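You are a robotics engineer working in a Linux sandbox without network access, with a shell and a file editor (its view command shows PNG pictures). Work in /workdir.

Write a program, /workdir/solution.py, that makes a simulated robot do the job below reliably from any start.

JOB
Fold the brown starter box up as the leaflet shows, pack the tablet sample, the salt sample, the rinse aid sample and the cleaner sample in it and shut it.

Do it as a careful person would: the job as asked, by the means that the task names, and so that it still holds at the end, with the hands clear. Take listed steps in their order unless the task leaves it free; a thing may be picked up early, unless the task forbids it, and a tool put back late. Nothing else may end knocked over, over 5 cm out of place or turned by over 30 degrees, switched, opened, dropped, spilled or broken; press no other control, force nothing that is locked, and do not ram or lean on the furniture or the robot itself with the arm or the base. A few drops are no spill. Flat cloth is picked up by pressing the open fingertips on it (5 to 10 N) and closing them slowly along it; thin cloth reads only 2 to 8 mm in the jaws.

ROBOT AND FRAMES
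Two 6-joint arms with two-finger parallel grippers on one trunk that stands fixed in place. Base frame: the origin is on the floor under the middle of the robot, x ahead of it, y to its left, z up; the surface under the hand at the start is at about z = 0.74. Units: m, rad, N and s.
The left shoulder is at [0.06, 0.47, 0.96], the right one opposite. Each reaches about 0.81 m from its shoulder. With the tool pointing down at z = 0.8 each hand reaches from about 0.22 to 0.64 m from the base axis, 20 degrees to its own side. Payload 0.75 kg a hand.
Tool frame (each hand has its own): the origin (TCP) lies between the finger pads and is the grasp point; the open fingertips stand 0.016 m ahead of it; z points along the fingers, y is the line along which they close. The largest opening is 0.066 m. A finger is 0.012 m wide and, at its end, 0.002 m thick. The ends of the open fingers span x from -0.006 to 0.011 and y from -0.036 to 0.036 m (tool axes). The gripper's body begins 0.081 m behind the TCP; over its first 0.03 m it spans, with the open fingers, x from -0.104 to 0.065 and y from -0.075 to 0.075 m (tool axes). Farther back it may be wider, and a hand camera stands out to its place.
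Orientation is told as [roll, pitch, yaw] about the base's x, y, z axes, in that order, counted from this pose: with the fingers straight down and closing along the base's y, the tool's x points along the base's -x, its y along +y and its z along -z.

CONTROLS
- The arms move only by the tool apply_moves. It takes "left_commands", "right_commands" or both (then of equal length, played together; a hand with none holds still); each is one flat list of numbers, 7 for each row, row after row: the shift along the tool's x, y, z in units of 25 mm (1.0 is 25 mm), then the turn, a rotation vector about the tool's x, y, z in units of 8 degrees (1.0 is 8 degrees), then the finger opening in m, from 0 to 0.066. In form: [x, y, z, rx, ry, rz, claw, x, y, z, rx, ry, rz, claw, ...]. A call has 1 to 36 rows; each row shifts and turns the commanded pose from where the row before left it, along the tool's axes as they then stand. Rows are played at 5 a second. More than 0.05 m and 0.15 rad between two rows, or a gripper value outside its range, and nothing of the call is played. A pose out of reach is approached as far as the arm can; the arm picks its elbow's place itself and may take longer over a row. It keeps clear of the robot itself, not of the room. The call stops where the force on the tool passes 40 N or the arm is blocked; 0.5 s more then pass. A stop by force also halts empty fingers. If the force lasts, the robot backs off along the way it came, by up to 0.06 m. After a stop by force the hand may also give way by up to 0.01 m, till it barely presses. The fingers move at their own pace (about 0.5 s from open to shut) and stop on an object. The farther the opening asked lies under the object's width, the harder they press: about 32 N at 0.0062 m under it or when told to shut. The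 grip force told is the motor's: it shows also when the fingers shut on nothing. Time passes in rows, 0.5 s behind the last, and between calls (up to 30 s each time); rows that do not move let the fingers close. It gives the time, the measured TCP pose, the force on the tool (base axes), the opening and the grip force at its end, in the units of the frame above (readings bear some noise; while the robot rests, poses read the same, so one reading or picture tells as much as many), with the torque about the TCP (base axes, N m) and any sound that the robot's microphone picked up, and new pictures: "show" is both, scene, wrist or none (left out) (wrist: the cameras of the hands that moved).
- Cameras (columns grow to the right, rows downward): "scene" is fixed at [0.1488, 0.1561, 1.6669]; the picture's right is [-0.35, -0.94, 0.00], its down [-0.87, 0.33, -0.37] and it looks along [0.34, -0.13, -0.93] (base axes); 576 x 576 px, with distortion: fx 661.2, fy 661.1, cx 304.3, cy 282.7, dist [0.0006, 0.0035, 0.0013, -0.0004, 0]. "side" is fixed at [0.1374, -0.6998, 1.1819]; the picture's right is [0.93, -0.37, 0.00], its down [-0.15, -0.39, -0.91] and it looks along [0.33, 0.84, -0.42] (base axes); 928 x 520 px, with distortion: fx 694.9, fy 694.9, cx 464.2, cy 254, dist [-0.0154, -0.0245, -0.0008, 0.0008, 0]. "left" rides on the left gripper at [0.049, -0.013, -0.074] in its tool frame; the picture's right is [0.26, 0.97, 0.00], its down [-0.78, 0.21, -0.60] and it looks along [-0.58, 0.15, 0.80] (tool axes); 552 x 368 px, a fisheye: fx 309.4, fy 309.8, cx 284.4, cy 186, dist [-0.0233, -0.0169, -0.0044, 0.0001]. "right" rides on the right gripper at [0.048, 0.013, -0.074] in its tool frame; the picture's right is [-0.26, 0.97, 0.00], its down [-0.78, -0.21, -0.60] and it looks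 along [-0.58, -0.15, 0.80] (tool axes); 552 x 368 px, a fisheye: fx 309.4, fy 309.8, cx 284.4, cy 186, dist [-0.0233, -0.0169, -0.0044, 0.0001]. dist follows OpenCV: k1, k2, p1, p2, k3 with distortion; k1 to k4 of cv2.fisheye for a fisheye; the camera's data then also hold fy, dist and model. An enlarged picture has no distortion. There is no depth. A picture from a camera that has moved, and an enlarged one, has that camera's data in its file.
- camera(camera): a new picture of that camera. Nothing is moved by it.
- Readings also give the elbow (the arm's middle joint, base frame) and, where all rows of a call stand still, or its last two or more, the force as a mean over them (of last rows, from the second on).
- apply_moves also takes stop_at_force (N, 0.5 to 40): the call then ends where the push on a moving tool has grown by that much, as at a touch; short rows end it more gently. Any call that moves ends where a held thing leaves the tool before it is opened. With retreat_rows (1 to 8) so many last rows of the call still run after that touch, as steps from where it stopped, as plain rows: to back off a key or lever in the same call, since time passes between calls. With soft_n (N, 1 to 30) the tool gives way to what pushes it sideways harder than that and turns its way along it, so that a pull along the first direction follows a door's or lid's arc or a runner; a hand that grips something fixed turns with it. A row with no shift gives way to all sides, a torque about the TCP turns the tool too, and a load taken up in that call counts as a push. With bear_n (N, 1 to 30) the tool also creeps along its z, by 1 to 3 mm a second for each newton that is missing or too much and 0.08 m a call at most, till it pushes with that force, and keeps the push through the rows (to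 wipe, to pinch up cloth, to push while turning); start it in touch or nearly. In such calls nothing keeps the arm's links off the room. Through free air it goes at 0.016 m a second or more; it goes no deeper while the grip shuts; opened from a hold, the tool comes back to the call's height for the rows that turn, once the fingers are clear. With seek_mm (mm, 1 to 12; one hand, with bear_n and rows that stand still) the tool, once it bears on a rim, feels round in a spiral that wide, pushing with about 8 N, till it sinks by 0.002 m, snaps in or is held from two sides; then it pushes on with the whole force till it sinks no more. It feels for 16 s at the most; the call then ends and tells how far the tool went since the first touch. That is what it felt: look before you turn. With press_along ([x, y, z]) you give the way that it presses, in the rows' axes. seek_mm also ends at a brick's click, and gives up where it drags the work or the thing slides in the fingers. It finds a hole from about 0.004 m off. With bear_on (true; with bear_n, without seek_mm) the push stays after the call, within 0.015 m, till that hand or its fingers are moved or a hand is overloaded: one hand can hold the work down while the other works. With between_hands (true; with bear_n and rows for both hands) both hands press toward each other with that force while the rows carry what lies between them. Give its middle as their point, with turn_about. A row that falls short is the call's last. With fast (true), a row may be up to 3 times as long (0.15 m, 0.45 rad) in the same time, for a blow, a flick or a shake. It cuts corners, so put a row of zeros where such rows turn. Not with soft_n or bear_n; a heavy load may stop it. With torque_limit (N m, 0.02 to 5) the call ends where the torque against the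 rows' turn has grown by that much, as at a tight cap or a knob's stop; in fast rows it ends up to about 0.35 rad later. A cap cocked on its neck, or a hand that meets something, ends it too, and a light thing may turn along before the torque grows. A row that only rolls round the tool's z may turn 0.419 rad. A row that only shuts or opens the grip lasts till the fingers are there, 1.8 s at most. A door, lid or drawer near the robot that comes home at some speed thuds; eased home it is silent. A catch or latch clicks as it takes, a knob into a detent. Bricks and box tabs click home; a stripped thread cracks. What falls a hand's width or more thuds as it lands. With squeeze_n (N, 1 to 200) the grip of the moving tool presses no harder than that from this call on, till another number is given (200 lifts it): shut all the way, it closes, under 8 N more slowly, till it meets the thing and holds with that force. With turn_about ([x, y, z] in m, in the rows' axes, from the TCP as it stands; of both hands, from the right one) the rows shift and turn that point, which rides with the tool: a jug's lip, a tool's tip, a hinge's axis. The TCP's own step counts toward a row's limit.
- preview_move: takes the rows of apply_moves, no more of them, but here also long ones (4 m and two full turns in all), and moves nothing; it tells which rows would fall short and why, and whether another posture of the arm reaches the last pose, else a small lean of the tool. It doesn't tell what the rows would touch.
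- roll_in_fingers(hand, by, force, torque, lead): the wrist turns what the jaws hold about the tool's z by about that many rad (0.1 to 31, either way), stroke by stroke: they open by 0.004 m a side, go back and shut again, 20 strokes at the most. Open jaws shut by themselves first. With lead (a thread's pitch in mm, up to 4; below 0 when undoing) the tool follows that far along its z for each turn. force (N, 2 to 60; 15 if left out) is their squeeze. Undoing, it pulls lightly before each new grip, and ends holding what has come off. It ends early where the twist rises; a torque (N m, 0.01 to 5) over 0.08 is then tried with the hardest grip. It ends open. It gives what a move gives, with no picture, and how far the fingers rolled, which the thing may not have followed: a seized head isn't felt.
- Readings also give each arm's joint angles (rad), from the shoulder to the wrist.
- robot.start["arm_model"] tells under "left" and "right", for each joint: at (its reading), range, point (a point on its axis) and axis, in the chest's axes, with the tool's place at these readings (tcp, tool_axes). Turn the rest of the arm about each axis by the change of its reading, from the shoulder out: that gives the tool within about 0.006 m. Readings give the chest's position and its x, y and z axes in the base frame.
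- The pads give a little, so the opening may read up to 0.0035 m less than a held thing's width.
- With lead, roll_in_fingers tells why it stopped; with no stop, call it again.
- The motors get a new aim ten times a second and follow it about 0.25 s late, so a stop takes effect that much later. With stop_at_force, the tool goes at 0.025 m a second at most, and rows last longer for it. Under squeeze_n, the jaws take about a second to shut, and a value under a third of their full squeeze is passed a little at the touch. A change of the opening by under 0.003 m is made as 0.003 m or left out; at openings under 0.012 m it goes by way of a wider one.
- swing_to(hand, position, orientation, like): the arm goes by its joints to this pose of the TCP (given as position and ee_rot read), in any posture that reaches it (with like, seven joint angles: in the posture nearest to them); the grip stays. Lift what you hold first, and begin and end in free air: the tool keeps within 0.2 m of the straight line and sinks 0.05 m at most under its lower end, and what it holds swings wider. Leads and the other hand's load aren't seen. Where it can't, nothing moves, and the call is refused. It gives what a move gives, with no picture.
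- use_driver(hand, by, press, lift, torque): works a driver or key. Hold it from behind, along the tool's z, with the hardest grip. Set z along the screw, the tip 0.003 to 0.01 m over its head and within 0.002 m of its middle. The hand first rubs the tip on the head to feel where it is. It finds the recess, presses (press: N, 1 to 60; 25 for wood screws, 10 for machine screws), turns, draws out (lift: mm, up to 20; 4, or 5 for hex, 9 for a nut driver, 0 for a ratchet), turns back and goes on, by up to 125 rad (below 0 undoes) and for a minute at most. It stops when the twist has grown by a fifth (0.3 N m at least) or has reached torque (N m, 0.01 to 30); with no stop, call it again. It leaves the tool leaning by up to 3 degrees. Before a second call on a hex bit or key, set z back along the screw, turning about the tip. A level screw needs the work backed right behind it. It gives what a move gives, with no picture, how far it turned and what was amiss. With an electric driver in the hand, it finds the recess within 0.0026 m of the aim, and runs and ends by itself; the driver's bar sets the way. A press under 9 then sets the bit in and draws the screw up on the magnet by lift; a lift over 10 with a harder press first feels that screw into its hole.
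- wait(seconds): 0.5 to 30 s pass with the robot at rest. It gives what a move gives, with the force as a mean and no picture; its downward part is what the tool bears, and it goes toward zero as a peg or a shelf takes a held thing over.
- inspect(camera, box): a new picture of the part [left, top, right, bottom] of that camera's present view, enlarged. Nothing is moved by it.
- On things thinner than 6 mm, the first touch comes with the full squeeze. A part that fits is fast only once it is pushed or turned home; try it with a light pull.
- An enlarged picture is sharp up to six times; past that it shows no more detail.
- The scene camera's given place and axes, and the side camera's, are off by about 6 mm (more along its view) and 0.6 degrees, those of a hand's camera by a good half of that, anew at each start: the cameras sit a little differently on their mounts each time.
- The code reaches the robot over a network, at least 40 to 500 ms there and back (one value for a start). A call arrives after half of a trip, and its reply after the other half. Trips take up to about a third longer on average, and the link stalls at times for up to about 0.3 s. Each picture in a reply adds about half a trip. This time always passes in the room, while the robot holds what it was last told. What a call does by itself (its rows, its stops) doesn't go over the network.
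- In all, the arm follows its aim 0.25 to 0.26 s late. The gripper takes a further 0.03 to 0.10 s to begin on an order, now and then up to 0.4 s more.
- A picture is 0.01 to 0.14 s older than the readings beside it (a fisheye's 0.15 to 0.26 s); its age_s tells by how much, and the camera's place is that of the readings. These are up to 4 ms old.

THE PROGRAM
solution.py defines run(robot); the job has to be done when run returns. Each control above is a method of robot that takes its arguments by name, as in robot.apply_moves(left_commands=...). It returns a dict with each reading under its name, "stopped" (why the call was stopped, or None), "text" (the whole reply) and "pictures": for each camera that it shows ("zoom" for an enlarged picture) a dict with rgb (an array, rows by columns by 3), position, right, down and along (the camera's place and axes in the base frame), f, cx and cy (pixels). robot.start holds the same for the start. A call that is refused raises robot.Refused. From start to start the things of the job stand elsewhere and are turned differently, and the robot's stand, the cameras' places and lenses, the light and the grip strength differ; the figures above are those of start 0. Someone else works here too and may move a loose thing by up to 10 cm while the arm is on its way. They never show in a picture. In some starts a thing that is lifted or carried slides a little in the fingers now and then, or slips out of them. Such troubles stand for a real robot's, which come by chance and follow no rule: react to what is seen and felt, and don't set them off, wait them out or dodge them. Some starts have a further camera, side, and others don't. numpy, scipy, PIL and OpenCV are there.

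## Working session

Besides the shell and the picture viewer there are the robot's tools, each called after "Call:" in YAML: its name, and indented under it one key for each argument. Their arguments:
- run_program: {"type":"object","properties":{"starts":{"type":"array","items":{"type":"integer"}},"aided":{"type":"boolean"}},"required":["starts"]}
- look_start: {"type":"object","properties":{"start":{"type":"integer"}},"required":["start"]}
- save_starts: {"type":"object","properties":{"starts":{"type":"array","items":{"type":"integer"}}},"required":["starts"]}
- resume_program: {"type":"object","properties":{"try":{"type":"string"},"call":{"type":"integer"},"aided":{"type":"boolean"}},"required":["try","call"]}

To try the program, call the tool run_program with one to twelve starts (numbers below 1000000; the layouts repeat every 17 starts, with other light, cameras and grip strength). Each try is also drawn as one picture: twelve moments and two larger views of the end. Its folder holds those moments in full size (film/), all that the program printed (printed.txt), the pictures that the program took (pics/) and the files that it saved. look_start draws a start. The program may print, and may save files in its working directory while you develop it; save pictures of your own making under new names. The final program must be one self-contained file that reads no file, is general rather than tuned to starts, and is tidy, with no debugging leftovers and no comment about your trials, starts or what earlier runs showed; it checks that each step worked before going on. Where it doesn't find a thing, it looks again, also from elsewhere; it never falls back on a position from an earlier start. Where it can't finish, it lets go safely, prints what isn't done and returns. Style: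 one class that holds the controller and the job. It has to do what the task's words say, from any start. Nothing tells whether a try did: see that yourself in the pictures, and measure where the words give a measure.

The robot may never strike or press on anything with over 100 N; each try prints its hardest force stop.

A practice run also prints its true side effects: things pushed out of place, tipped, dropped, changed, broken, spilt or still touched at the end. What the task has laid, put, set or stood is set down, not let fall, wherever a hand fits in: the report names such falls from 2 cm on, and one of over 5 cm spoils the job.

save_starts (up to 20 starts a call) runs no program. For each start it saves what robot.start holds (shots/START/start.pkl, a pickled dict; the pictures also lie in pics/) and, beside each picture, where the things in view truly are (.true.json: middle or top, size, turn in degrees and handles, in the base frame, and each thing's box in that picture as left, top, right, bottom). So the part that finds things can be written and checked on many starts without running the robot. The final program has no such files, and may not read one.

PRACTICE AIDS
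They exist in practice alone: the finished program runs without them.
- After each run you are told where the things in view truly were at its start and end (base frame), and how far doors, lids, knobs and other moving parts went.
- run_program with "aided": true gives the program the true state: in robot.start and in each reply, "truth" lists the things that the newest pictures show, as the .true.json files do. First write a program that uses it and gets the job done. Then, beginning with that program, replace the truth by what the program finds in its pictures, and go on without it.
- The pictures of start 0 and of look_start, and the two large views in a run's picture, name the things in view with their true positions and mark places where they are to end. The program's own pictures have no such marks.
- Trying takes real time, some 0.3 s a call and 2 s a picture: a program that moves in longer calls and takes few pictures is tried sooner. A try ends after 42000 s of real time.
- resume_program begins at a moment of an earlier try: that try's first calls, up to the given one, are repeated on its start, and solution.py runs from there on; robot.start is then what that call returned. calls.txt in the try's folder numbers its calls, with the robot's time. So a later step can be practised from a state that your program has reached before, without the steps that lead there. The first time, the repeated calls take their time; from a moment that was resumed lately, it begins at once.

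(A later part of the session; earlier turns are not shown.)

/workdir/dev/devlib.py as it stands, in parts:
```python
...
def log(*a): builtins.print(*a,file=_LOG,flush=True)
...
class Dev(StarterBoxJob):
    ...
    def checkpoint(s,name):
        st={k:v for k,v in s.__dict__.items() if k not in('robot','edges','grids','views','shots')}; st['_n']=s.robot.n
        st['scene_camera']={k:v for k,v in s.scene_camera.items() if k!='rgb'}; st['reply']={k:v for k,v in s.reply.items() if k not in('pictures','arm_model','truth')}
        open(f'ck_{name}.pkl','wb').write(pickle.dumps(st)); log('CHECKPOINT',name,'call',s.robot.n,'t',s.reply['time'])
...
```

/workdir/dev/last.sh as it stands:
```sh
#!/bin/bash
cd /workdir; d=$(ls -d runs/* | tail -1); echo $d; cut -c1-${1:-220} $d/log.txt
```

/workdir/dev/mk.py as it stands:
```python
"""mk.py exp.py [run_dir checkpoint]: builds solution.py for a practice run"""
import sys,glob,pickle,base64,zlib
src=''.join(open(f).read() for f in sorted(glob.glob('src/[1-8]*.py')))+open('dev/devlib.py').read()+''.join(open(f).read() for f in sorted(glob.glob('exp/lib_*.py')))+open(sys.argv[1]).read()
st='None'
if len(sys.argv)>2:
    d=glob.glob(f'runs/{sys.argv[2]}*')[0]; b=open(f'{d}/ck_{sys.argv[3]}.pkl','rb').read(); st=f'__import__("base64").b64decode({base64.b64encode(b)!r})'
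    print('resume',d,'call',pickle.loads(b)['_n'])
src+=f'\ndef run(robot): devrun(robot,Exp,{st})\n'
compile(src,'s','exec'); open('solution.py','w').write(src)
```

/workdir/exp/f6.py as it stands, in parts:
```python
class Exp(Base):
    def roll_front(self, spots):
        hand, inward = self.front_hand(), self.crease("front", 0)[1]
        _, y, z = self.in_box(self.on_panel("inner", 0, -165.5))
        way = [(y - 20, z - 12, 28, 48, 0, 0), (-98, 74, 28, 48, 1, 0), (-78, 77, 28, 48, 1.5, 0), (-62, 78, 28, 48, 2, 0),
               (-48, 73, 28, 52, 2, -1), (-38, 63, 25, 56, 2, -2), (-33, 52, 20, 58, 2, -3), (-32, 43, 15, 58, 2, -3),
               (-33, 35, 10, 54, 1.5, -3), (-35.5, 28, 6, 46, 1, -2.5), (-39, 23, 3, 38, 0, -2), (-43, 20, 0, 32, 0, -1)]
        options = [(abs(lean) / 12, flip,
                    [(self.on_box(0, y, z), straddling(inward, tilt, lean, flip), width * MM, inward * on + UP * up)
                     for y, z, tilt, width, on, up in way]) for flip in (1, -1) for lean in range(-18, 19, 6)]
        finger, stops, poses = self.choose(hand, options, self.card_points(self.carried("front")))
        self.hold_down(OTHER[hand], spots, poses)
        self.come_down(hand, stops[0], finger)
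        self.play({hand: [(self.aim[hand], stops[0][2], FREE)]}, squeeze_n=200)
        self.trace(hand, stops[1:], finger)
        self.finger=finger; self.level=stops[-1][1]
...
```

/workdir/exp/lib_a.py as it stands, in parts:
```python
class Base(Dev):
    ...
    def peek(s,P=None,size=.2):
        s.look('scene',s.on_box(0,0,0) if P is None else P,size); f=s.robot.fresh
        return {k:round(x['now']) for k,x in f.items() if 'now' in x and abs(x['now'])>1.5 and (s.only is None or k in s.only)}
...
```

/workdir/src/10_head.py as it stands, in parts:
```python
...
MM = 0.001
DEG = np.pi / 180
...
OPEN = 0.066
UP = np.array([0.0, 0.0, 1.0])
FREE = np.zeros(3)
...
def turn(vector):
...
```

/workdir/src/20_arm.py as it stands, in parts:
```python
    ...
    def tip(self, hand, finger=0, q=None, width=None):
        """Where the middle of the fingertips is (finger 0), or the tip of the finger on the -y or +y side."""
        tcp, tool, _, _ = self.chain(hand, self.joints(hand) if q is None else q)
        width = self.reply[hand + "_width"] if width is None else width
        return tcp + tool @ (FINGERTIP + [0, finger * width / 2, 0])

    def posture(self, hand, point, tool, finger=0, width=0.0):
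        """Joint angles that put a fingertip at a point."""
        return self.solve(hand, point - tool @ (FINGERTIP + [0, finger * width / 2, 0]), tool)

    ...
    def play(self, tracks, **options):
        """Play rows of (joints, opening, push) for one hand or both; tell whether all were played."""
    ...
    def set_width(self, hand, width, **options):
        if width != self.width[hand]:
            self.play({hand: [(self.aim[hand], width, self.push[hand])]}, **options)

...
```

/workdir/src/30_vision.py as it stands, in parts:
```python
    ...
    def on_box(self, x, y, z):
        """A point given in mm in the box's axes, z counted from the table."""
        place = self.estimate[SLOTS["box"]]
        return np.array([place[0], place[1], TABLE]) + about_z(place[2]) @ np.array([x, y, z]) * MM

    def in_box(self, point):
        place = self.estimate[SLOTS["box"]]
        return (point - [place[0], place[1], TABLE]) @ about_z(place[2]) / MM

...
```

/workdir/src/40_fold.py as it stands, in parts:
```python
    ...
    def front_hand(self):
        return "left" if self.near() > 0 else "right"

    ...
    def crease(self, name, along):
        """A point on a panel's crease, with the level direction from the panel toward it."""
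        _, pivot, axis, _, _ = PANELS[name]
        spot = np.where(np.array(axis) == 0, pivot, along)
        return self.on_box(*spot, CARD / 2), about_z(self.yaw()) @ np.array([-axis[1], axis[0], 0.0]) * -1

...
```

Call:
resume_program:
  try: "035_start3"
  call: 527
  aided: true

```text
start 3: the program ran to its end; ended at 884 s after 50 calls; force stops 1, the hardest at 40 N; side effects: starter box is still touched; starter box front is still touched; starter box inner is still touched; picture: runs/040_start3/film.png
truly, at the start (base frame, m): brown starter box middle [0.395, -0.025, 0.741], turned 179.0 degrees; tablet sample middle [0.606, -0.083, 0.749], turned 175.0 degrees; brown starter box inside top [0.395, -0.026, 0.743], turned 179.0 degrees; salt sample middle [0.604, 0.042, 0.749], turned -166.0 degrees; rinse aid sample middle [0.677, -0.167, 0.749], turned -104.0 degrees; cleaner sample middle [0.595, -0.258, 0.749], turned 136.0 degrees; brown starter box front wall middle [0.396, 0.07, 0.741], turned to -0.0 degrees (shut 90.0, open 0.0); brown starter box wall top middle [0.396, 0.096, 0.741], turned to -0.0 degrees (shut 90.0, open 0.0); brown starter box right front ear middle [0.282, 0.074, 0.741], turned to -0.0 degrees (shut 90.0, open 0.0); brown starter box lid middle [0.392, -0.208, 0.741], turned to -0.0 degrees (shut 90.0, open 0.0); brown starter box inner wall middle [0.397, 0.121, 0.741], turned to 0.0 degrees (shut 90.0, open 0.0); brown starter box right side middle [0.28, -0.023, 0.741], turned to 0.0 degrees (shut 90.0, open 0.0); brown starter box lid flap middle [0.391, -0.292, 0.741], turned to 0.0 degrees (shut 90.0, open 0.0); brown starter box right lid wing middle [0.288, -0.209, 0.741], turned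 to 0.0 degrees (shut 90.0, open 0.0); brown starter box back wall middle [0.393, -0.119, 0.741], turned to -0.0 degrees (shut 90.0, open 0.0); brass hose adapter middle [0.358, 0.212, 0.759], turned -90.0 degrees
truly, at the end (base frame, m): brown starter box middle [0.401, -0.002, 0.748], turned 178.0 degrees; tablet sample middle [0.606, -0.083, 0.749], turned 175.0 degrees; brown starter box inside top [0.401, -0.003, 0.75], turned 178.0 degrees; salt sample middle [0.604, 0.042, 0.749], turned -166.0 degrees; rinse aid sample middle [0.677, -0.167, 0.749], turned -104.0 degrees; cleaner sample middle [0.595, -0.258, 0.749], turned 136.0 degrees; brown starter box inner wall middle [0.403, 0.053, 0.784], turned to 120.9 degrees (shut 90.0, open 0.0); brown starter box front wall middle [0.404, 0.067, 0.778], turned to 90.6 degrees (shut 90.0, open 0.0); brown starter box wall top middle [0.403, 0.063, 0.803], turned to 31.5 degrees (shut 90.0, open 0.0); brown starter box back wall middle [0.398, -0.095, 0.741], turned to 5.4 degrees (shut 90.0, open 0.0); brown starter box right front ear middle [0.339, 0.066, 0.778], turned to 90.8 degrees (shut 90.0, open 0.0); brown starter box left front ear middle [0.468, 0.062, 0.779], turned to 90.8 degrees (shut 90.0, open 0.0); brown starter box right back ear middle [0.331, -0.073, 0.765], turned to 81.6 degrees (shut 90.0, open 0.0); brown starter box left back ear middle [0.467, -0.079, 0.765], turned to 78.6 degrees (shut 90.0, open 0.0); brown starter box right side middle [0.309, -0.001, 0.771], turned to 87.0 degrees (shut 90.0, open 0.0); brown starter box left side middle [0.494, -0.007, 0.771], turned to 87.0 degrees (shut 90.0, open 0.0)
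truly, parts that move: brown starter box front wall turns from 90 (shut) to 0 (open) degrees: -0 at the start, -0 to 92.7 on the way, 90.6 at the end; brown starter box wall top turns from 90 (shut) to 0 (open) degrees: -0 at the start, -0 to 52.5 on the way, 31.5 at the end; brown starter box right front ear turns from 90 (shut) to 0 (open) degrees: -0 at the start, -0 to 109.7 on the way, 90.8 at the end; brown starter box lid turns from 90 (shut) to 0 (open) degrees: -0 at the start, -0 to -0 on the way, -0 at the end; brown starter box inner wall turns from 90 (shut) to 0 (open) degrees: 0 at the start, 0 to 120.9 on the way, 120.9 at the end; brown starter box right side turns from 90 (shut) to 0 (open) degrees: 0 at the start, 0 to 87 on the way, 87 at the end; brown starter box lid flap turns from 90 (shut) to 0 (open) degrees: 0 at the start, 0 to 0.2 on the way, 0.2 at the end; brown starter box right lid wing turns from 90 (shut) to 0 (open) degrees: 0 at the start, 0 to 0.1 on the way, 0.1 at the end
```

```bash
cd /workdir; dev/last.sh 200
```

```text
runs/040_start3
  choice left cost 0 lacks [0. 0. 0. 0.] at [  -0. -147.   64.] z [ 0.    0.47 -0.88] q [-31.  27. 109. -42.  37.   3.]
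  choice right cost 6 lacks [0. 0. 0. 0.] at [ 0. 40.  6.] z [-0.08 -0.64 -0.77] q [  43.   41.  100.   77.   25. -108.]
     [ -0. -98.  74.] lag [ 0. -2. -1.] x [ 0.3 -0.5  0.1] w48 {'inner': 2, 'top': 20, 'front': 64, 'side+': 82, 'side-': 74}
     [  0. -78.  77.] lag [ 1. -1. -0.] x [ 0.7 -1.   0.4] w48 {'inner': 2, 'top': 21, 'front': 78, 'side+': 82, 'side-': 74}
     [ -0. -62.  78.] lag [-3. -2. -1.] x [ 0.3 -1.   0. ] w48 {'inner': 3, 'top': 22, 'front': 89, 'side+': 82, 'side-': 74}
     [  0. -48.  73.] lag [-2. -1. -0.] x [-0.2 -0.8 -0.3] w52 {'inner': 8, 'top': 33, 'front': 92, 'side+': 82, 'side-': 75}
     [ -0. -38.  63.] lag [-2. -2.  1.] x [-0.1 -1.3  0.3] w55 {'top': 52, 'inner': 12, 'front': 93, 'side+': 82, 'side-': 80}
     [  0. -33.  52.] lag [-2.  1. -1.] x [-0.9 -0.5 -0.5] w58 {'top': 50, 'inner': 33, 'front': 93, 'side+': 82, 'side-': 81}
     [ -0. -32.  43.] lag [ 1. -2. -6.] x [-1.3 -0.  -2.3] w58 {'top': 46, 'inner': 45, 'front': 92, 'side+': 82, 'side-': 82}
     [  0. -33.  35.] lag [  2.  -3. -11.] x [-1.7  0.8 -4.6] w54 {'top': 43, 'inner': 54, 'front': 92, 'side+': 83, 'side-': 83}
   STOP call 553 stopped in row 2 (left hand): the force on the tool passed its limit at 40 N (the readings are from after the stop); the commanded pose is now the mea
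     [ -0. -36.  28.] lag [  1.  -6. -16.] x [-1.3  0.9 -4.8] w46 {'top': 43, 'inner': 56, 'front': 92, 'side+': 84, 'side-': 84}
     [  0. -39.  23.] lag [-3.  5. 14.] x [-0.7  0.2 -0.3] w37 {'inner': 85, 'front': 86, 'top': 47, 'side+': 86, 'side-': 86}
     [ -0. -43.  20.] lag [-2.  4.  8.] x [-1.1  0.8  1.7] w34 {'inner': 100, 'front': 86, 'top': 35, 'side+': 86, 'side-': 86}
   held {'inner': 100, 'front': 86, 'top': 35, 'side+': 86, 'side-': 86}
CHECKPOINT clamp call 559 t 870.5
  tilt 0 cmd 30.3 w32.7 g15 [  0. -79.   7.] [  0. -46.   7.] {'inner': 105, 'front': 87, 'top': 32, 'side+': 86, 'side-': 86}
  tilt 0 cmd 28.7 w32.2 g18 [  1. -79.   6.] [  1. -47.   6.] {'inner': 107, 'front': 87, 'top': 31, 'side+': 86, 'side-': 86}
  tilt -4 cmd 28.2 w30.4 g12 [  1. -77.   8.] [  0. -47.   5.] {'inner': 112, 'front': 88, 'top': 29, 'side+': 87, 'side-': 87}
  tilt -8 cmd 26.4 w27.6 g10 [ -0. -77.  10.] [ -0. -49.   6.] {'front': 89, 'inner': 118, 'top': 27, 'side+': 87, 'side-': 87}
  tilt -12 cmd 23.6 w25.5 g9 [ -2. -76.  13.] [ -2. -51.   8.] {'inner': 119, 'front': 91, 'top': 33, 'side+': 87, 'side-': 87}
  tilt -16 cmd 21.5 w25.5 g19 [ -4. -76.  20.] [ -4. -51.  13.] {'inner': 121, 'front': 91, 'top': 32, 'side+': 87, 'side-': 87}
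  tilt -20 cmd 21.5 w25.5 g20 [ -4. -75.  20.] [ -4. -51.  13.] {'inner': 121, 'front': 91, 'top': 32, 'side+': 87, 'side-': 87}
  tilt -20 cmd 21.5 w25.5 g20 [ -5. -75.  20.] [ -4. -51.  13.] {'inner': 121, 'front': 91, 'top': 32, 'side+': 87, 'side-': 87}
CHECKPOINT end call 577 t 883.9
```

```bash
cd /workdir; cut -c1-200 runs/032*/log.txt; echo; cut -c1-200 runs/031*/log.txt | grep -v '^    '; grep -h "truly, parts" -r runs/032* | head -2
```

```text
  choice left cost 0 lacks [0. 0. 0. 0.] at [   0. -106.    3.] z [ 0.  0. -1.] q [-43.  37.  96.   0.  47. 136.]
    crack 0 P9 w55.2 g9 F25 [  -3. -139.    2.]
    crack 6 P10 w55.0 g8 F27 [  -3. -138.    4.]
    crack 12 P10 w54.5 g7 F30 [  -3. -138.    7.]
    crack 18 P9 w54.1 g5 F28 [  -3. -137.   10.]
    crack 24 P8 w53.6 g8 F28 [  -3. -136.   13.]
    crack 30 P8 w52.9 g6 F29 [  -2. -134.   15.]
STATE crack True t695 {'top': 5, 'inner': -1, 'side+': 85, 'ear+': 82, 'rear+': 82, 'side-': 74, 'ear-': 76, 'rear-': 79, 'wing-': 20} [0.389, 0.022, -3.107]
  choice left cost 0 lacks [0. 0. 0. 0.] at [  -0. -106.    3.] z [ 0.  0. -1.] q [-44.  37.  96.   0.  47. 134.]
    crack 0 P10 w54.5 g9 F32 [  -4. -138.    1.]
    crack 6 P9 w54.1 g9 F26 [  -4. -138.    4.]
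    crack 12 P9 w53.6 g9 F29 [  -4. -138.    7.]
    crack 18 P8 w53.4 g8 F29 [  -4. -137.   10.]
    crack 24 P8 w52.7 g8 F30 [  -4. -135.   12.]
    crack 30 P8 w52.2 g10 F31 [  -4. -134.   15.]
STATE crack True t727 {'top': 7, 'inner': -1, 'side+': 85, 'ear+': 82, 'rear+': 82, 'side-': 74, 'ear-': 76, 'rear-': 79, 'wing-': 20} [0.39, 0.019, -3.107]
CHECKPOINT cracked call 466 t 727.4
  choice left cost 0 lacks [0. 0. 0. 0.] at [  -0. -171.    3.] z [-0.    0.37 -0.93] q [-35.  31. 109. -35.  31.  -8.]
  choice right cost 7 lacks [0. 0. 0. 0.] at [-0. 95.  6.] z [-0.11 -0.49 -0.87] q [ 43.  38. 101.  48.  24. -79.]
     [  -0. -164.    3.] lag [-2.  4.  4.] x [-0.6  0.8  0.6] w66 {'top': 8}
     [  -0. -158.   30.] lag [-6. -2.  4.] x [-1.1  0.3  1.9] w66 {'inner': 6, 'top': 18, 'front': 7}
     [  -0. -145.   54.] lag [-5. -4.  2.] x [-1.2 -0.7  2.9] w66 {'inner': 6, 'top': 18, 'front': 9}
     [  -0. -126.   73.] lag [-2. -1.  2.] x [-1.1 -1.2  3.8] w66 {'inner': 6, 'top': 17, 'front': 10}
     [  -0. -102.   86.] lag [0. 1. 2.] x [-1.  -1.2  4.3] w66 {'top': 17, 'inner': 6, 'front': 10, 'side+': 85}
     [  0. -76.  77.] lag [ 2.  0. -1.] x [-0.7 -1.3  4.1] w66 {'front': 9, 'top': 16, 'inner': 5, 'side+': 85}
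     [ -0. -63.  77.] lag [-3. -4. -2.] x [-0.8 -1.8  3.9] w66 {'front': 9, 'top': 16, 'inner': 4, 'side+': 85}
     [  0. -50.  72.] lag [-2.  7.  1.] x [-2.8  1.4  2.3] w66 {'front': 36, 'top': 5, 'inner': -2, 'side+': 85}
     [ -0. -41.  62.] lag [ 8. 20.  9.] x [-2.8  3.9  1.4] w66 {'front': 46, 'top': 4, 'inner': -3, 'side+': 85}
     [  0. -37.  49.] lag [11. 28. 14.] x [-1.6  3.9  2.6] w64 {'front': 59, 'top': 4, 'inner': -4, 'side+': 84}
     [ -0. -37.  41.] lag [11. 29.  8.] x [-0.5  3.7  3.4] w56 {'front': 63, 'top': 4, 'inner': -3, 'side+': 84}
     [ -0. -37.  41.] lag [ 9. 28.  5.] x [0.6 3.  3.9] w44 {'front': 66, 'top': 4, 'inner': -3, 'side+': 84}
   held {'front': 66, 'top': 4, 'inner': -3, 'side+': 84}
     [  0. -37.  51.] lag [14. 16.  2.] x [0.4 4.1 2.8] w2 {'front': 76, 'top': 7, 'side+': 83}
     [  0. -37.  51.] lag [-26. -21.   6.] x [-0.6  1.5  4.7] w56 {'front': 58, 'top': 10, 'side+': 83}
     [  0. -37.  49.] lag [-9. -9.  2.] x [-0.5 -0.3  5. ] w56 {'front': 41, 'top': 10, 'side+': 83}
     [  0. -37.  42.] lag [-4.  1.  5.] x [-0.5 -0.4  5. ] w40 {'front': 48, 'top': 10, 'side+': 83}
     [ -0. -39.  34.] lag [-0.  5.  5.] x [-0.6  0.3  5. ] w34 {'front': 52, 'top': 11, 'inner': 2, 'side+': 83}
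     [ -0. -44.  27.] lag [-0.  2.  1.] x [-0.9  0.8  4.8] w29 {'front': 58, 'top': 12, 'inner': 2, 'side+': 83}
     [  0. -51.  21.] lag [ 1.  0. -1.] x [-1.   1.   4.3] w22 {'front': 65, 'top': 10, 'side+': 82}
     [  0. -57.  18.] lag [ 1. -0. -2.] x [-1.2  1.2  3.4] w16 {'front': 69, 'top': 10, 'side+': 82}
   held {'front': 69, 'top': 10, 'side+': 82}
    crack 0 P0 w2.3 g33 F15 [  3. -66.  17.]
STATE  t794 {'front': 52, 'top': 10, 'back': 11, 'side+': 82, 'ear+': 82, 'rear+': 82, 'side-': 74, 'ear-': 76, 'rear-': 78, 'wing-': 20} [0.398, 0.014, 3.124]
STATE  t802 {'front': 45, 'top': 10, 'back': 11, 'side+': 82, 'ear+': 82, 'rear+': 82, 'side-': 74, 'ear-': 76, 'rear-': 78, 'wing-': 20} [0.398, 0.014] 179.0
CHECKPOINT front call 556 t 802.4

  choice left cost 0 lacks [0. 0. 0. 0.] at [-112. -107.   11.] z [ 0.16  0.42 -0.89] q [-28.  49.  75. -32.  56. 104.]
  choice right cost 2 lacks [0. 0. 0. 0.] at [0. 0. 6.] z [-0.17 -0.47 -0.87] q [ 53.  47.  82.  22.  24. -36.]
   held {'ear-': 130, 'side-': 80, 'side+': 87, 'rear+': -13, 'rear-': -8, 'ear+': -13}
STATE ear- t523 {'side+': 87, 'ear+': -13, 'rear+': -13, 'side-': 76, 'ear-': 76, 'rear-': -7, 'wing-': 20} [0.392, 0.026, -3.124]
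  choice left cost 13 lacks [0. 0. 0. 0.] at [ 115. -105.   11.] z [-0.09  0.5  -0.86] q [-47.  25. 131. -98.  16. -75.]
  choice right cost 2 lacks [0. 0. 0. 0.] at [-0. 40.  5.] z [-0.26 -0.34 -0.91] q [54. 43. 88. -0. 24.  0.]
   held {'ear+': 140, 'side+': 81, 'rear+': -13, 'side-': 76, 'rear-': -8}
STATE ear+ t568 {'side+': 82, 'ear+': 82, 'rear+': -13, 'side-': 76, 'ear-': 76, 'rear-': -7, 'wing-': 20} [0.394, 0.029, -3.124]
  choice right cost 1 lacks [0. 0. 0. 0.] at [-112.  108.   11.] z [ 0.15 -0.49 -0.86] q [  31.   55.   64.   36.   59. -104.]
  choice left cost 2 lacks [0. 0. 0. 0.] at [0. 0. 6.] z [-0.05  0.5  -0.87] q [-46.  43.  91. -40.  27.  70.]
   held {'rear-': 136, 'side-': 79, 'ear+': 82, 'side+': 82, 'ear-': 76, 'rear+': -13}
STATE rear- t614 {'side+': 82, 'ear+': 82, 'rear+': -13, 'side-': 74, 'ear-': 76, 'rear-': 79, 'wing-': 20} [0.395, 0.027, -3.124]
  choice right cost 10 lacks [0. 0. 0. 0.] at [116. 106.  11.] z [-0.09 -0.57 -0.82] q [ 49.  30. 123. 102.  19.  74.]
  choice left cost 3 lacks [0. 0. 0. 0.] at [0. 0. 6.] z [-0.07  0.64 -0.77] q [-44.  42.  97. -73.  25. 104.]
   STOP call 418 stopped in row 1 (right hand): the held thing left the tool; the commanded pose is now the measured one
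   held {'rear+': 141, 'side+': 82, 'ear+': 82, 'ear-': 76, 'side-': 74, 'rear-': 79}
STATE rear+ t657 {'side+': 85, 'ear+': 82, 'rear+': 82, 'side-': 74, 'ear-': 76, 'rear-': 79, 'wing-': 20} [0.39, 0.025, -3.124]
STATE  t665 {'side+': 85, 'ear+': 82, 'rear+': 82, 'side-': 74, 'ear-': 76, 'rear-': 79} [0.39, 0.025] -179.0
CHECKPOINT ears call 434 t 665.2
```

```bash
cd /workdir; grep -lE "'top': (9[0-9]|8[0-9])" runs/*/log.txt; for f in $(grep -lE "'top': (9[0-9]|8[0-9])" runs/*/log.txt | tail -1); do cut -c1-200 $f | tail -42; done
```

```text
runs/035_start3/log.txt
runs/036_start3/log.txt
  choice left cost 0 lacks [0. 0. 0. 0.] at [   0. -129.   65.] z [ 0.    0.47 -0.88] q [-37.  29. 101. -37.  39.  -8.]
  choice right cost 8 lacks [0. 0. 0. 0.] at [ 0. 50.  7.] z [-0.09 -0.7  -0.71] q [  41.   41.  105.   95.   28. -127.]
   held {'inner': 14, 'top': 93, 'front': 86}
   STOP call 551 stopped in row 3 (left hand): the force on the tool passed its limit at 40 N (the readings are from after the stop); the commanded pose is now the mea
   STOP call 552 stopped in row 9 (left hand): the force on the tool passed its limit at 40 N (the readings are from after the stop); the commanded pose is now the mea
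   held {'top': 98, 'inner': 59, 'front': 89}
CHECKPOINT clamp call 554 t 878.8
  tilt -5 cmd 0.019 w18.6 g0 [ -4. -40.  33.] {'top': 98, 'inner': 60, 'front': 89}
  tilt 0 cmd 0.0 w0.0 g28 [ -7. -54.  34.] {'top': 98, 'inner': 54, 'front': 91}
  tilt 5 cmd 0.0 w0.0 g28 [ -5. -59.  34.] {'top': 98, 'inner': 50, 'front': 90}
  tilt 10 cmd 0.0 w0.0 g27 [ -5. -59.  35.] {'top': 98, 'inner': 45, 'front': 90}
  tilt 15 cmd 0.0 w0.0 g28 [ -5. -58.  36.] {'top': 97, 'inner': 40, 'front': 90}
  tilt 20 cmd 0.0 w0.0 g28 [ -5. -58.  37.] {'top': 97, 'inner': 36, 'front': 89}
  tilt 10 cmd 0.0 w0.0 g28 [ -5. -59.  35.] {'top': 98, 'inner': 45, 'front': 90}
  tilt 0 cmd 0.0 w0.0 g27 [ -5. -61.  34.] {'top': 98, 'inner': 54, 'front': 90}
STATE  t902 {'front': 52, 'top': 58, 'inner': 30, 'side+': 90, 'ear+': 85, 'rear+': 82, 'side-': 85, 'ear-': 84, 'rear-': 78, 'wing-': 20} [0.388, 0.028, 3.089]
STATE  t910 {'front': 52, 'top': 58, 'inner': 30, 'side+': 87, 'ear+': 85, 'rear+': 82, 'side-': 85, 'ear-': 84, 'rear-': 78} [0.388, 0.028] 177.0
CHECKPOINT front call 584 t 909.7
```

```bash
cd /workdir; cut -c1-200 runs/035*/log.txt | tail -32; grep -n -A28 "def roll_front" runs/036*/solution.py | cut -c1-200
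```

```text
STATE crack t795 {'top': 15, 'side+': 85, 'ear+': 82, 'rear+': 82, 'side-': 74, 'ear-': 76, 'rear-': 79, 'wing-': 20} [0.393, -0.005, 3.124]
  choice left cost 0 lacks [0. 0. 0. 0.] at [   0. -166.    2.] z [ 0.    0.47 -0.88] q [-33.  34. 107. -48.  32.   8.]
  choice right cost 7 lacks [0. 0. 0. 0.] at [0. 0. 7.] z [-0.06 -0.7  -0.71] q [  45.   45.   95.   85.   27. -115.]
   held {'inner': 7, 'top': 29, 'front': 80, 'side+': 83, 'side-': 74}
STATE  t838 {'front': 44, 'top': 17, 'side+': 83, 'ear+': 82, 'rear+': 82, 'side-': 74, 'ear-': 76, 'rear-': 79, 'wing-': 20} [0.395, -0.003, 3.124]
CHECKPOINT raised call 527 t 837.6
  choice left cost 0 lacks [0. 0. 0. 0.] at [   0. -129.   65.] z [ 0.    0.47 -0.88] q [-37.  29. 101. -37.  39.  -8.]
  choice right cost 8 lacks [0. 0. 0. 0.] at [ 0. 50.  7.] z [-0.09 -0.7  -0.71] q [  41.   41.  105.   95.   28. -127.]
     [   0. -121.   65.] lag [-1. -1.  2.] x [ 0.3 -0.6  0.8] w27 {'top': 17, 'front': 45, 'side+': 83, 'side-': 74}
     [ -0. -94.  78.] lag [-1. -2. -1.] x [ 0.2 -0.8  0.5] w27 {'top': 19, 'front': 67, 'side+': 82, 'side-': 74}
     [  0. -76.  77.] lag [ 0. -2. -3.] x [ 0.2 -0.9 -0.3] w27 {'inner': 3, 'top': 22, 'front': 77, 'side+': 82, 'side-': 74}
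     [  0. -63.  77.] lag [-2. -2. -1.] x [ 0.2 -1.3 -0.5] w27 {'inner': 3, 'top': 23, 'front': 87, 'side+': 82, 'side-': 74}
     [  0. -50.  72.] lag [-2. -1. -1.] x [ 0.  -1.4 -0.6] w27 {'inner': 8, 'top': 32, 'front': 91, 'side+': 82, 'side-': 75}
     [ -0. -41.  62.] lag [-2. -2.  0.] x [ 0.  -1.7 -0.5] w27 {'inner': 12, 'top': 52, 'front': 92, 'side+': 82, 'side-': 79}
     [ -0. -37.  49.] lag [-2.  1.  2.] x [-0.2 -1.6 -0.2] w27 {'inner': 22, 'top': 72, 'front': 89, 'side+': 86, 'side-': 86}
     [  0. -37.  41.] lag [-1.  3.  3.] x [-0.7 -1.   0.2] w20 {'inner': 20, 'top': 92, 'front': 86, 'side+': 89, 'side-': 89}
     [  0. -37.  41.] lag [3. 2. 2.] x [-0.3 -1.1  0.8] w0 {'inner': 16, 'top': 92, 'front': 86, 'side-': 89, 'side+': 89}
   held {'inner': 16, 'top': 92, 'front': 86, 'side-': 89, 'side+': 89}
     [ -0. -37.  51.] lag [4. 4. 2.] x [-0.1 -0.7  1.2] w0 {'inner': 14, 'top': 80, 'front': 84, 'side+': 89, 'side-': 88}
     [ -0. -37.  51.] lag [ 2. -1. -1.] x [ 0.5 -1.4  1.3] w56 {'inner': 14, 'top': 85, 'front': 74, 'side+': 88, 'side-': 87}
     [ -0. -37.  49.] lag [ 1.  0. -3.] x [ 0.2 -0.9  0.3] w56 {'inner': 16, 'top': 85, 'front': 73, 'side+': 88, 'side-': 87}
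     [ -0. -37.  42.] lag [ 1.  6. -0.] x [-0.7  0.8 -0.9] w40 {'top': 90, 'inner': 20, 'front': 78, 'side+': 90, 'side-': 90}
     [  0. -39.  34.] lag [2. 2. 1.] x [-0.5  0.7 -0.5] w35 {'top': 90, 'inner': 32, 'front': 86, 'side+': 90, 'side-': 90}
   STOP call 568 stopped in row 2 (left hand): the held thing left the tool; the commanded pose is now the measured one
     [ -0. -44.  27.] lag [ 2.  2. -2.] x [-0.3  0.9 -1. ] w27 {'top': 98, 'inner': 34, 'front': 90, 'side+': 90, 'side-': 90}
     [  0. -51.  21.] lag [ 3. -0. -2.] x [ 0.   0.7 -1.4] w22 {'top': 98, 'inner': 52, 'front': 90, 'side+': 90, 'side-': 90}
     [  0. -57.  18.] lag [ 3. -3. -3.] x [ 0.7  0.1 -1.9] w19 {'top': 98, 'inner': 58, 'front': 90, 'side+': 90, 'side-': 90}
   held {'top': 98, 'inner': 58, 'front': 90, 'side+': 90, 'side-': 90}
    crack 0 P0 w17.7 g33 F15 [ -2. -65.  22.]
STATE  t895 {'front': 51, 'top': 57, 'inner': 33, 'side+': 87, 'ear+': 85, 'rear+': 82, 'side-': 85, 'ear-': 83, 'rear-': 79, 'wing-': 20} [0.394, 0.004, -3.142]
STATE  t903 {'front': 51, 'top': 57, 'inner': 33, 'side+': 87, 'ear+': 85, 'rear+': 82, 'side-': 85, 'ear-': 83, 'rear-': 79, 'wing-': 20} [0.394, 0.004] -180.0
CHECKPOINT front call 590 t 903.1
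1020:    def roll_front(self, spots):
1021-        """Raise the front wall, roll its top and the inner wall over the ears, and squeeze the tabs into their slots."""
1022-        hand = self.front_hand()
1023-        hinge, inward = self.crease("front", 0)
1024-        edge, ridge = self.on_panel("inner", 0, -165.5), self.on_box(0, -68, 46.5)
1025-        options = []
1026-        for flip in (1, -1):
1027-            for lean in range(-24, 25, 6):
1028-                def over(angle, tilt, width, force):
1029-                    outward, forward = self.swept(inward, angle)
1030-                    return (ridge + outward * 0.031 - forward * 0.003, straddling(inward, tilt, lean, flip), width,
1031-                            forward * force + inward * 1.0)
1032-
1033-                stops = self.lifting_stops(hinge, inward, edge, straddling(inward, 28, lean, flip), 0.026)
1034-                stops += [over(angle, 20, 0.026, force) for angle, force in ((80, 0.5), (105, 2), (130, 2), (155, 2.5))]
1035-                stops += [over(180, 15, 0.026, 3), over(195, 10, 0.02, 3), over(195, 5, 0.0, 3)]
1036-                options.append((abs(lean) / 12, -flip, stops))
1037-        finger, stops, poses = self.choose(hand, options, self.card_points(self.carried("front")))
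1038-        self.hold_down(OTHER[hand], spots, poses)
1039-        self.come_down(hand, stops[0], finger)
1040-        self.settle(hand)
1041-        extra = self.trace(hand, stops[1:], finger)
1042-        level = turn(np.cross(UP, inward) * 5 * DEG) @ stops[-1][1]
1043-
1044-        def inside(y, z, tilt, width, push):
1045-            return self.on_box(0, y, z), turn(np.cross(inward, UP) * tilt * DEG) @ level, width, push[0] * inward + push[1] * UP
1046-
1047-        stops = [inside(-37, 51, -3, 0.0, (1, -3)), inside(-37, 51, -3, 0.06, (1, -3)), inside(-37, 49, 15, 0.06, (1, -3)),
1048-                 inside(-36, 42, 15, 0.041, (0, -3)), inside(-36, 32, 8, 0.038, (0, -3)),
```

```bash
cd /workdir; python3 - <<'EOF'
s=open('exp/f6.py').read()
a=s.index("               (-48, 73"); b=s.index("        options = ")
s=s[:a]+"""               (-49, 72, 28, 52, 2, -1), (-41, 62, 25, 56, 1.5, -2), (-38, 51, 20, 58, 0.5, -2.5), (-39, 43, 15, 58, 0.5, -3),
               (-39, 38, 12, 54, 0, -3), (-39, 34, 8, 42, 0, -3), (-41, 29, 4, 34, 0, -2), (-45, 24, 0, 28, 0, -1)]
"""+s[b:]
open('exp/f6.py','w').write(s)
EOF
python3 dev/mk.py exp/f6.py 035 raised
```

```text
resume runs/035_start3 call 527
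```

Call:
resume_program:
  try: "035_start3"
  call: 527
  aided: true

```text
start 3: the program ran to its end; ended at 881 s after 49 calls; force stops 0; side effects: starter box front is still touched; starter box inner is still touched; picture: runs/041_start3/film.png
truly, at the start (base frame, m): brown starter box middle [0.395, -0.025, 0.741], turned 179.0 degrees; tablet sample middle [0.606, -0.083, 0.749], turned 175.0 degrees; brown starter box inside top [0.395, -0.026, 0.743], turned 179.0 degrees; salt sample middle [0.604, 0.042, 0.749], turned -166.0 degrees; rinse aid sample middle [0.677, -0.167, 0.749], turned -104.0 degrees; cleaner sample middle [0.595, -0.258, 0.749], turned 136.0 degrees; brown starter box front wall middle [0.396, 0.07, 0.741], turned to -0.0 degrees (shut 90.0, open 0.0); brown starter box wall top middle [0.396, 0.096, 0.741], turned to -0.0 degrees (shut 90.0, open 0.0); brown starter box right front ear middle [0.282, 0.074, 0.741], turned to -0.0 degrees (shut 90.0, open 0.0); brown starter box lid middle [0.392, -0.208, 0.741], turned to -0.0 degrees (shut 90.0, open 0.0); brown starter box inner wall middle [0.397, 0.121, 0.741], turned to 0.0 degrees (shut 90.0, open 0.0); brown starter box right side middle [0.28, -0.023, 0.741], turned to 0.0 degrees (shut 90.0, open 0.0); brown starter box lid flap middle [0.391, -0.292, 0.741], turned to 0.0 degrees (shut 90.0, open 0.0); brown starter box right lid wing middle [0.288, -0.209, 0.741], turned to 0.0 degrees (shut 90.0, open 0.0); brown starter box back wall middle [0.393, -0.119, 0.741], turned to -0.0 degrees (shut 90.0, open 0.0); brass hose adapter middle [0.358, 0.212, 0.759], turned -90.0 degrees
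truly, at the end (base frame, m): brown starter box middle [0.396, -0.005, 0.741], turned 179.0 degrees; tablet sample middle [0.606, -0.083, 0.749], turned 175.0 degrees; brown starter box inside top [0.396, -0.007, 0.743], turned 179.0 degrees; salt sample middle [0.604, 0.042, 0.749], turned -166.0 degrees; rinse aid sample middle [0.677, -0.167, 0.749], turned -104.0 degrees; cleaner sample middle [0.595, -0.258, 0.749], turned 136.0 degrees; brown starter box wall top middle [0.398, 0.063, 0.786], turned to 89.7 degrees (shut 90.0, open 0.0); brown starter box inner wall middle [0.397, 0.052, 0.766], turned to 69.0 degrees (shut 90.0, open 0.0); brown starter box front wall middle [0.398, 0.066, 0.764], turned to 90.5 degrees (shut 90.0, open 0.0); brown starter box back wall middle [0.394, -0.099, 0.742], turned to 0.0 degrees (shut 90.0, open 0.0); brown starter box left front ear middle [0.461, 0.062, 0.764], turned to 90.0 degrees (shut 90.0, open 0.0); brown starter box right back ear middle [0.328, -0.076, 0.764], turned to 81.6 degrees (shut 90.0, open 0.0); brown starter box right front ear middle [0.335, 0.064, 0.764], turned to 90.0 degrees (shut 90.0, open 0.0); brown starter box left back ear middle [0.462, -0.079, 0.764], turned to 78.6 degrees (shut 90.0, open 0.0); brown starter box right side middle [0.305, -0.003, 0.764], turned to 89.8 degrees (shut 90.0, open 0.0); brown starter box left side middle [0.488, -0.007, 0.764], turned to 89.4 degrees (shut 90.0, open 0.0)
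truly, parts that move: brown starter box front wall turns from 90 (shut) to 0 (open) degrees: -0 at the start, -0 to 91.5 on the way, 90.5 at the end; brown starter box wall top turns from 90 (shut) to 0 (open) degrees: -0 at the start, -0 to 96.8 on the way, 89.7 at the end; brown starter box right front ear turns from 90 (shut) to 0 (open) degrees: -0 at the start, -0 to 99.2 on the way, 90 at the end; brown starter box lid turns from 90 (shut) to 0 (open) degrees: -0 at the start, -0 to -0 on the way, -0 at the end; brown starter box inner wall turns from 90 (shut) to 0 (open) degrees: 0 at the start, 0 to 69 on the way, 69 at the end; brown starter box right side turns from 90 (shut) to 0 (open) degrees: 0 at the start, 0 to 90 on the way, 89.8 at the end; brown starter box lid flap turns from 90 (shut) to 0 (open) degrees: 0 at the start, 0 to 0.2 on the way, 0.2 at the end; brown starter box right lid wing turns from 90 (shut) to 0 (open) degrees: 0 at the start, 0 to 0.1 on the way, 0.1 at the end
```

```bash
cd /workdir; dev/last.sh 200
```

```text
runs/041_start3
  choice left cost 0 lacks [0. 0. 0. 0.] at [  -0. -147.   64.] z [ 0.    0.47 -0.88] q [-31.  27. 109. -42.  37.   3.]
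  choice right cost 6 lacks [0. 0. 0. 0.] at [ 0. 40.  6.] z [-0.08 -0.64 -0.77] q [  43.   41.  100.   77.   25. -108.]
     [ -0. -98.  74.] lag [ 1. -2.  0.] x [ 0.7 -0.8  0.7] w48 {'inner': 2, 'top': 20, 'front': 64, 'side+': 82, 'side-': 74}
     [  0. -78.  77.] lag [-0. -1. -1.] x [ 0.6 -0.9  0.4] w48 {'inner': 2, 'top': 21, 'front': 78, 'side+': 82, 'side-': 74}
     [ -0. -62.  78.] lag [-2. -3. -1.] x [ 0.5 -1.3  0.3] w48 {'inner': 3, 'top': 22, 'front': 89, 'side+': 82, 'side-': 74}
     [ -0. -49.  72.] lag [-2. -2. -1.] x [ 0.2 -1.4 -0. ] w52 {'inner': 9, 'top': 34, 'front': 91, 'side+': 82, 'side-': 75}
     [ -0. -41.  62.] lag [-2. -3. -1.] x [ 0.3 -1.9  0.1] w55 {'top': 52, 'inner': 12, 'front': 91, 'side+': 82, 'side-': 79}
     [ -0. -38.  51.] lag [-2.  1.  3.] x [ 0.  -1.7  0.7] w59 {'top': 80, 'inner': 16, 'front': 84, 'side+': 87, 'side-': 87}
     [  0. -39.  43.] lag [-2.  1.  3.] x [-0.2 -1.5  1.3] w59 {'top': 93, 'front': 84, 'inner': 15, 'side+': 90, 'side-': 90}
     [  0. -39.  38.] lag [-1.  1. -1.] x [-0.8 -0.7  0.5] w54 {'top': 93, 'inner': 18, 'front': 84, 'side+': 90, 'side-': 90}
     [  0. -39.  34.] lag [ 2.  2. -1.] x [-0.7 -0.5  0.2] w42 {'top': 90, 'inner': 28, 'front': 85, 'side+': 90, 'side-': 90}
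     [ -0. -41.  29.] lag [ 3.  0. -2.] x [-0.4 -0.6 -0.2] w34 {'top': 90, 'inner': 34, 'front': 86, 'side+': 90, 'side-': 90}
   STOP call 556 stopped in row 2 (left hand): the held thing left the tool; the commanded pose is now the measured one
     [  0. -45.  24.] lag [ 2.  1. -2.] x [-0.4 -0.3 -0.8] w28 {'top': 97, 'inner': 41, 'front': 89, 'side+': 90, 'side-': 90}
   held {'top': 97, 'inner': 41, 'front': 89, 'side+': 90, 'side-': 90}
CHECKPOINT clamp call 558 t 868.5
  tilt 0 cmd 24.3 w25.5 g4 [ -1. -74.  27.] [ -1. -48.  27.] {'top': 97, 'inner': 43, 'front': 89, 'side+': 90, 'side-': 90}
   STOP call 562 stopped in row 3 (left hand): the held thing left the tool; the commanded pose is now the measured one
  tilt 0 cmd 21.5 w20.7 g5 [ -3. -72.  27.] [ -3. -52.  26.] {'top': 96, 'inner': 52, 'front': 88, 'side+': 90, 'side-': 90}
   STOP call 564 stopped in row 4 (left hand): the held thing left the tool; the commanded pose is now the measured one
  tilt -4 cmd 16.7 w16.3 g29 [ -4. -71.  28.] [ -4. -55.  27.] {'top': 97, 'inner': 62, 'front': 89, 'side+': 90, 'side-': 90}
  tilt -8 cmd 12.3 w17.3 g23 [ -3. -73.  30.] [ -3. -55.  28.] {'top': 97, 'inner': 62, 'front': 89, 'side+': 90, 'side-': 90}
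  tilt -12 cmd 13.3 w18.4 g23 [ -3. -73.  30.] [ -3. -55.  26.] {'top': 96, 'inner': 62, 'front': 89, 'side+': 90, 'side-': 90}
  tilt -16 cmd 14.4 w18.9 g22 [ -3. -73.  31.] [ -3. -55.  26.] {'top': 90, 'inner': 68, 'front': 90, 'side+': 90, 'side-': 89}
  tilt -20 cmd 14.9 w19.6 g21 [ -3. -73.  32.] [ -4. -54.  26.] {'top': 90, 'inner': 69, 'front': 90, 'side+': 90, 'side-': 89}
  tilt -20 cmd 15.6 w19.6 g21 [ -4. -73.  32.] [ -4. -54.  26.] {'top': 90, 'inner': 69, 'front': 90, 'side+': 90, 'side-': 89}
CHECKPOINT end call 576 t 881.0
```

```bash
cd /workdir; cat > exp/f7.py <<'EOF'
class Exp(Base):
    def main(s):
        s.verbose=2; h=s.front_hand(); s.only=('front','top','inner'); f=-s.finger; inward=s.crease('front',0)[1]
        def go(tilt,cmd,z,**o):
            t=turn(np.cross(inward,UP)*tilt*DEG)@s.level; q0=s.aim[h]; w=s.reply[h+'_width']
            p=s.on_box(0,-73,47)+t[:,2]*(47-z)*MM if tilt<-5 else s.on_box(0,-73,z)
            q=s.posture(h,p,t,f,max(w,cmd)); s.play({h:[(q0+(q-q0)*a,cmd,FREE) for a in(.33,.66,1,1)]},**o)
            log('  tilt',tilt,'cmd %.1f'%(cmd*1e3),'w%.1f'%(s.reply[h+'_width']*1e3),'g%.0f'%s.reply[h+'_grip_force'],s.in_box(s.tip(h,f)).round(0),s.in_box(s.tip(h,-f)).round(0),s.peek(p))
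        go(0,.036,20); go(-10,.036,18); go(-10,.030,18)
        for t in (-10,-10,-7,-4,-1,2,5):
            go(t,max(s.reply[h+'_width']-.0035,.0),17)
        s.checkpoint('end')
        for t in (0,-5,-10):
            go(t,max(s.reply[h+'_width']-.0035,.0),17)
        s.set_width(h,OPEN); log(s.peek(s.tip(h)))
EOF
python3 dev/mk.py exp/f7.py 041 clamp
```

```text
resume runs/041_start3 call 558
```

Call:
resume_program:
  try: "041_start3"
  call: 558
  aided: true

```text
start 3: the program ran to its end; ended at 892 s after 28 calls; force stops 0; side effects: starter box is still touched; starter box roll is still touched; picture: runs/042_start3/film.png
truly, at the start (base frame, m): brown starter box middle [0.395, -0.025, 0.741], turned 179.0 degrees; tablet sample middle [0.606, -0.083, 0.749], turned 175.0 degrees; brown starter box inside top [0.395, -0.026, 0.743], turned 179.0 degrees; salt sample middle [0.604, 0.042, 0.749], turned -166.0 degrees; rinse aid sample middle [0.677, -0.167, 0.749], turned -104.0 degrees; cleaner sample middle [0.595, -0.258, 0.749], turned 136.0 degrees; brown starter box front wall middle [0.396, 0.07, 0.741], turned to -0.0 degrees (shut 90.0, open 0.0); brown starter box wall top middle [0.396, 0.096, 0.741], turned to -0.0 degrees (shut 90.0, open 0.0); brown starter box right front ear middle [0.282, 0.074, 0.741], turned to -0.0 degrees (shut 90.0, open 0.0); brown starter box lid middle [0.392, -0.208, 0.741], turned to -0.0 degrees (shut 90.0, open 0.0); brown starter box inner wall middle [0.397, 0.121, 0.741], turned to 0.0 degrees (shut 90.0, open 0.0); brown starter box right side middle [0.28, -0.023, 0.741], turned to 0.0 degrees (shut 90.0, open 0.0); brown starter box lid flap middle [0.391, -0.292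, 0.741], turned to 0.0 degrees (shut 90.0, open 0.0); brown starter box right lid wing middle [0.288, -0.209, 0.741], turned to 0.0 degrees (shut 90.0, open 0.0); brown starter box back wall middle [0.393, -0.119, 0.741], turned to -0.0 degrees (shut 90.0, open 0.0); brass hose adapter middle [0.358, 0.212, 0.759], turned -90.0 degrees
truly, at the end (base frame, m): brown starter box middle [0.395, -0.003, 0.741], turned 179.0 degrees; tablet sample middle [0.606, -0.083, 0.749], turned 175.0 degrees; brown starter box inside top [0.395, -0.005, 0.743], turned 179.0 degrees; salt sample middle [0.604, 0.042, 0.749], turned -166.0 degrees; rinse aid sample middle [0.677, -0.167, 0.749], turned -104.0 degrees; cleaner sample middle [0.595, -0.258, 0.749], turned 136.0 degrees; brown starter box front wall middle [0.397, 0.083, 0.759], turned to 51.7 degrees (shut 90.0, open 0.0); brown starter box inner wall middle [0.397, 0.076, 0.796], turned to 37.8 degrees (shut 90.0, open 0.0); brown starter box wall top middle [0.398, 0.095, 0.78], turned to 56.9 degrees (shut 90.0, open 0.0); brown starter box back wall middle [0.393, -0.097, 0.742], turned to 0.0 degrees (shut 90.0, open 0.0); brown starter box right front ear middle [0.333, 0.069, 0.765], turned to 85.2 degrees (shut 90.0, open 0.0); brown starter box left front ear middle [0.462, 0.067, 0.766], turned to 83.5 degrees (shut 90.0, open 0.0); brown starter box right back ear middle [0.326, -0.073, 0.765], turned to 81.7 degrees (shut 90.0, open 0.0); brown starter box left back ear middle [0.462, -0.078, 0.766], turned to 78.6 degrees (shut 90.0, open 0.0); brown starter box right side middle [0.303, -0.001, 0.764], turned to 87.4 degrees (shut 90.0, open 0.0); brown starter box left side middle [0.489, -0.005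, 0.764], turned to 85.2 degrees (shut 90.0, open 0.0)
truly, parts that move: brown starter box front wall turns from 90 (shut) to 0 (open) degrees: -0 at the start, -0 to 91.5 on the way, 51.7 at the end; brown starter box wall top turns from 90 (shut) to 0 (open) degrees: -0 at the start, -0 to 97.7 on the way, 56.9 at the end; brown starter box right front ear turns from 90 (shut) to 0 (open) degrees: -0 at the start, -0 to 99.2 on the way, 85.2 at the end; brown starter box lid turns from 90 (shut) to 0 (open) degrees: -0 at the start, -0 to -0 on the way, -0 at the end; brown starter box inner wall turns from 90 (shut) to 0 (open) degrees: 0 at the start, 0 to 71.2 on the way, 37.8 at the end; brown starter box right side turns from 90 (shut) to 0 (open) degrees: 0 at the start, 0 to 90 on the way, 87.4 at the end; brown starter box lid flap turns from 90 (shut) to 0 (open) degrees: 0 at the start, 0 to 0.2 on the way, 0.2 at the end; brown starter box right lid wing turns from 90 (shut) to 0 (open) degrees: 0 at the start, 0 to 0.1 on the way, 0.1 at the end
```

```bash
cd /workdir; dev/last.sh 200
```

```text
runs/042_start3
  tilt 0 cmd 36.0 w36.3 g1 [ -2. -74.  22.] [ -2. -38.  22.] {'inner': 37, 'top': 96, 'front': 88}
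  tilt -10 cmd 36.0 w35.9 g1 [ -1. -77.  20.] [ -1. -42.  14.] {'inner': 47, 'top': 97, 'front': 88}
  tilt -10 cmd 30.0 w29.9 g1 [  0. -75.  20.] [  0. -45.  15.] {'inner': 51, 'top': 97, 'front': 90}
  tilt -10 cmd 26.4 w25.1 g3 [ -0. -74.  19.] [ -0. -49.  15.] {'inner': 57, 'top': 98, 'front': 90}
  tilt -10 cmd 21.6 w23.7 g12 [  0. -74.  19.] [  0. -51.  15.] {'inner': 59, 'top': 97, 'front': 90}
  tilt -7 cmd 20.2 w22.1 g11 [ -0. -75.  19.] [ -0. -53.  16.] {'inner': 61, 'top': 96, 'front': 90}
  tilt -4 cmd 18.6 w20.5 g10 [ -1. -74.  19.] [ -1. -53.  18.] {'inner': 62, 'top': 96, 'front': 89}
  tilt -1 cmd 17.0 w19.3 g12 [ -2. -72.  19.] [ -2. -53.  19.] {'top': 96, 'inner': 63, 'front': 89}
  tilt 2 cmd 15.8 w18.4 g17 [ -2. -72.  19.] [ -2. -53.  20.] {'top': 96, 'inner': 63, 'front': 89}
  tilt 5 cmd 14.9 w17.9 g18 [ -2. -72.  19.] [ -2. -54.  21.] {'top': 95, 'inner': 64, 'front': 89}
CHECKPOINT end call 578 t 885.8
  tilt 0 cmd 14.4 w18.2 g18 [ -2. -72.  20.] [ -2. -54.  21.] {'top': 95, 'inner': 64, 'front': 89}
  tilt -5 cmd 14.7 w19.1 g22 [ -2. -73.  21.] [ -2. -54.  20.] {'top': 95, 'inner': 64, 'front': 89}
  tilt -10 cmd 15.6 w19.8 g22 [ -2. -73.  23.] [ -2. -54.  20.] {'top': 88, 'inner': 71, 'front': 90}
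{'front': 52, 'inner': 38, 'top': 57}
```

```bash
cd /workdir; cat > exp/f7.py <<'EOF'
class Exp(Base):
    def fine(s,p):
        s.peek(p); T=s.robot.T; a,b,c=(T[k]['now'] for k in('front','top','inner')); r=np.radians
        return '%.1f %.1f %.1f sum %.1f tabz %.2f'%(a,b,c,a+b+c,1.5+45*np.sin(r(a))+7*np.sin(r(a+b))+45*np.sin(r(a+b+c))-1.5*abs(np.cos(r(a+b+c))))
    def main(s):
        s.verbose=2; h=s.front_hand(); s.only=('front','top','inner'); f=-s.finger; inward=s.crease('front',0)[1]
        def go(tilt,cmd,z,n=1,**o):
            t=turn(np.cross(inward,UP)*tilt*DEG)@s.level; q0=s.aim[h]; w=s.reply[h+'_width']
            p=s.on_box(0,-73,47)+t[:,2]*(47-z)*MM if tilt<-5 else s.on_box(0,-73,z)
            q=s.posture(h,p,t,f,max(w,cmd)); s.play({h:[(q0+(q-q0)*a,cmd,FREE) for a in(.33,.66,1)+(1,)*n]},**o)
            log('  tilt',tilt,'cmd %.1f'%(cmd*1e3),'w%.1f'%(s.reply[h+'_width']*1e3),'g%.0f'%s.reply[h+'_grip_force'],s.in_box(s.tip(h,f)).round(0),s.in_box(s.tip(h,-f)).round(0),s.fine(p))
        go(0,.036,20); go(-12,.038,16); go(-12,.030,15)
        go(-12,.025,15); go(-12,0,15); go(-12,0,15,10); go(-16,0,15); go(-20,0,15);go(-10,0,15); go(0,0,14)
        s.checkpoint('end')
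        s.set_width(h,OPEN); log(s.peek(s.tip(h)))
EOF
python3 dev/mk.py exp/f7.py 041 clamp
```

```text
resume runs/041_start3 call 558
```

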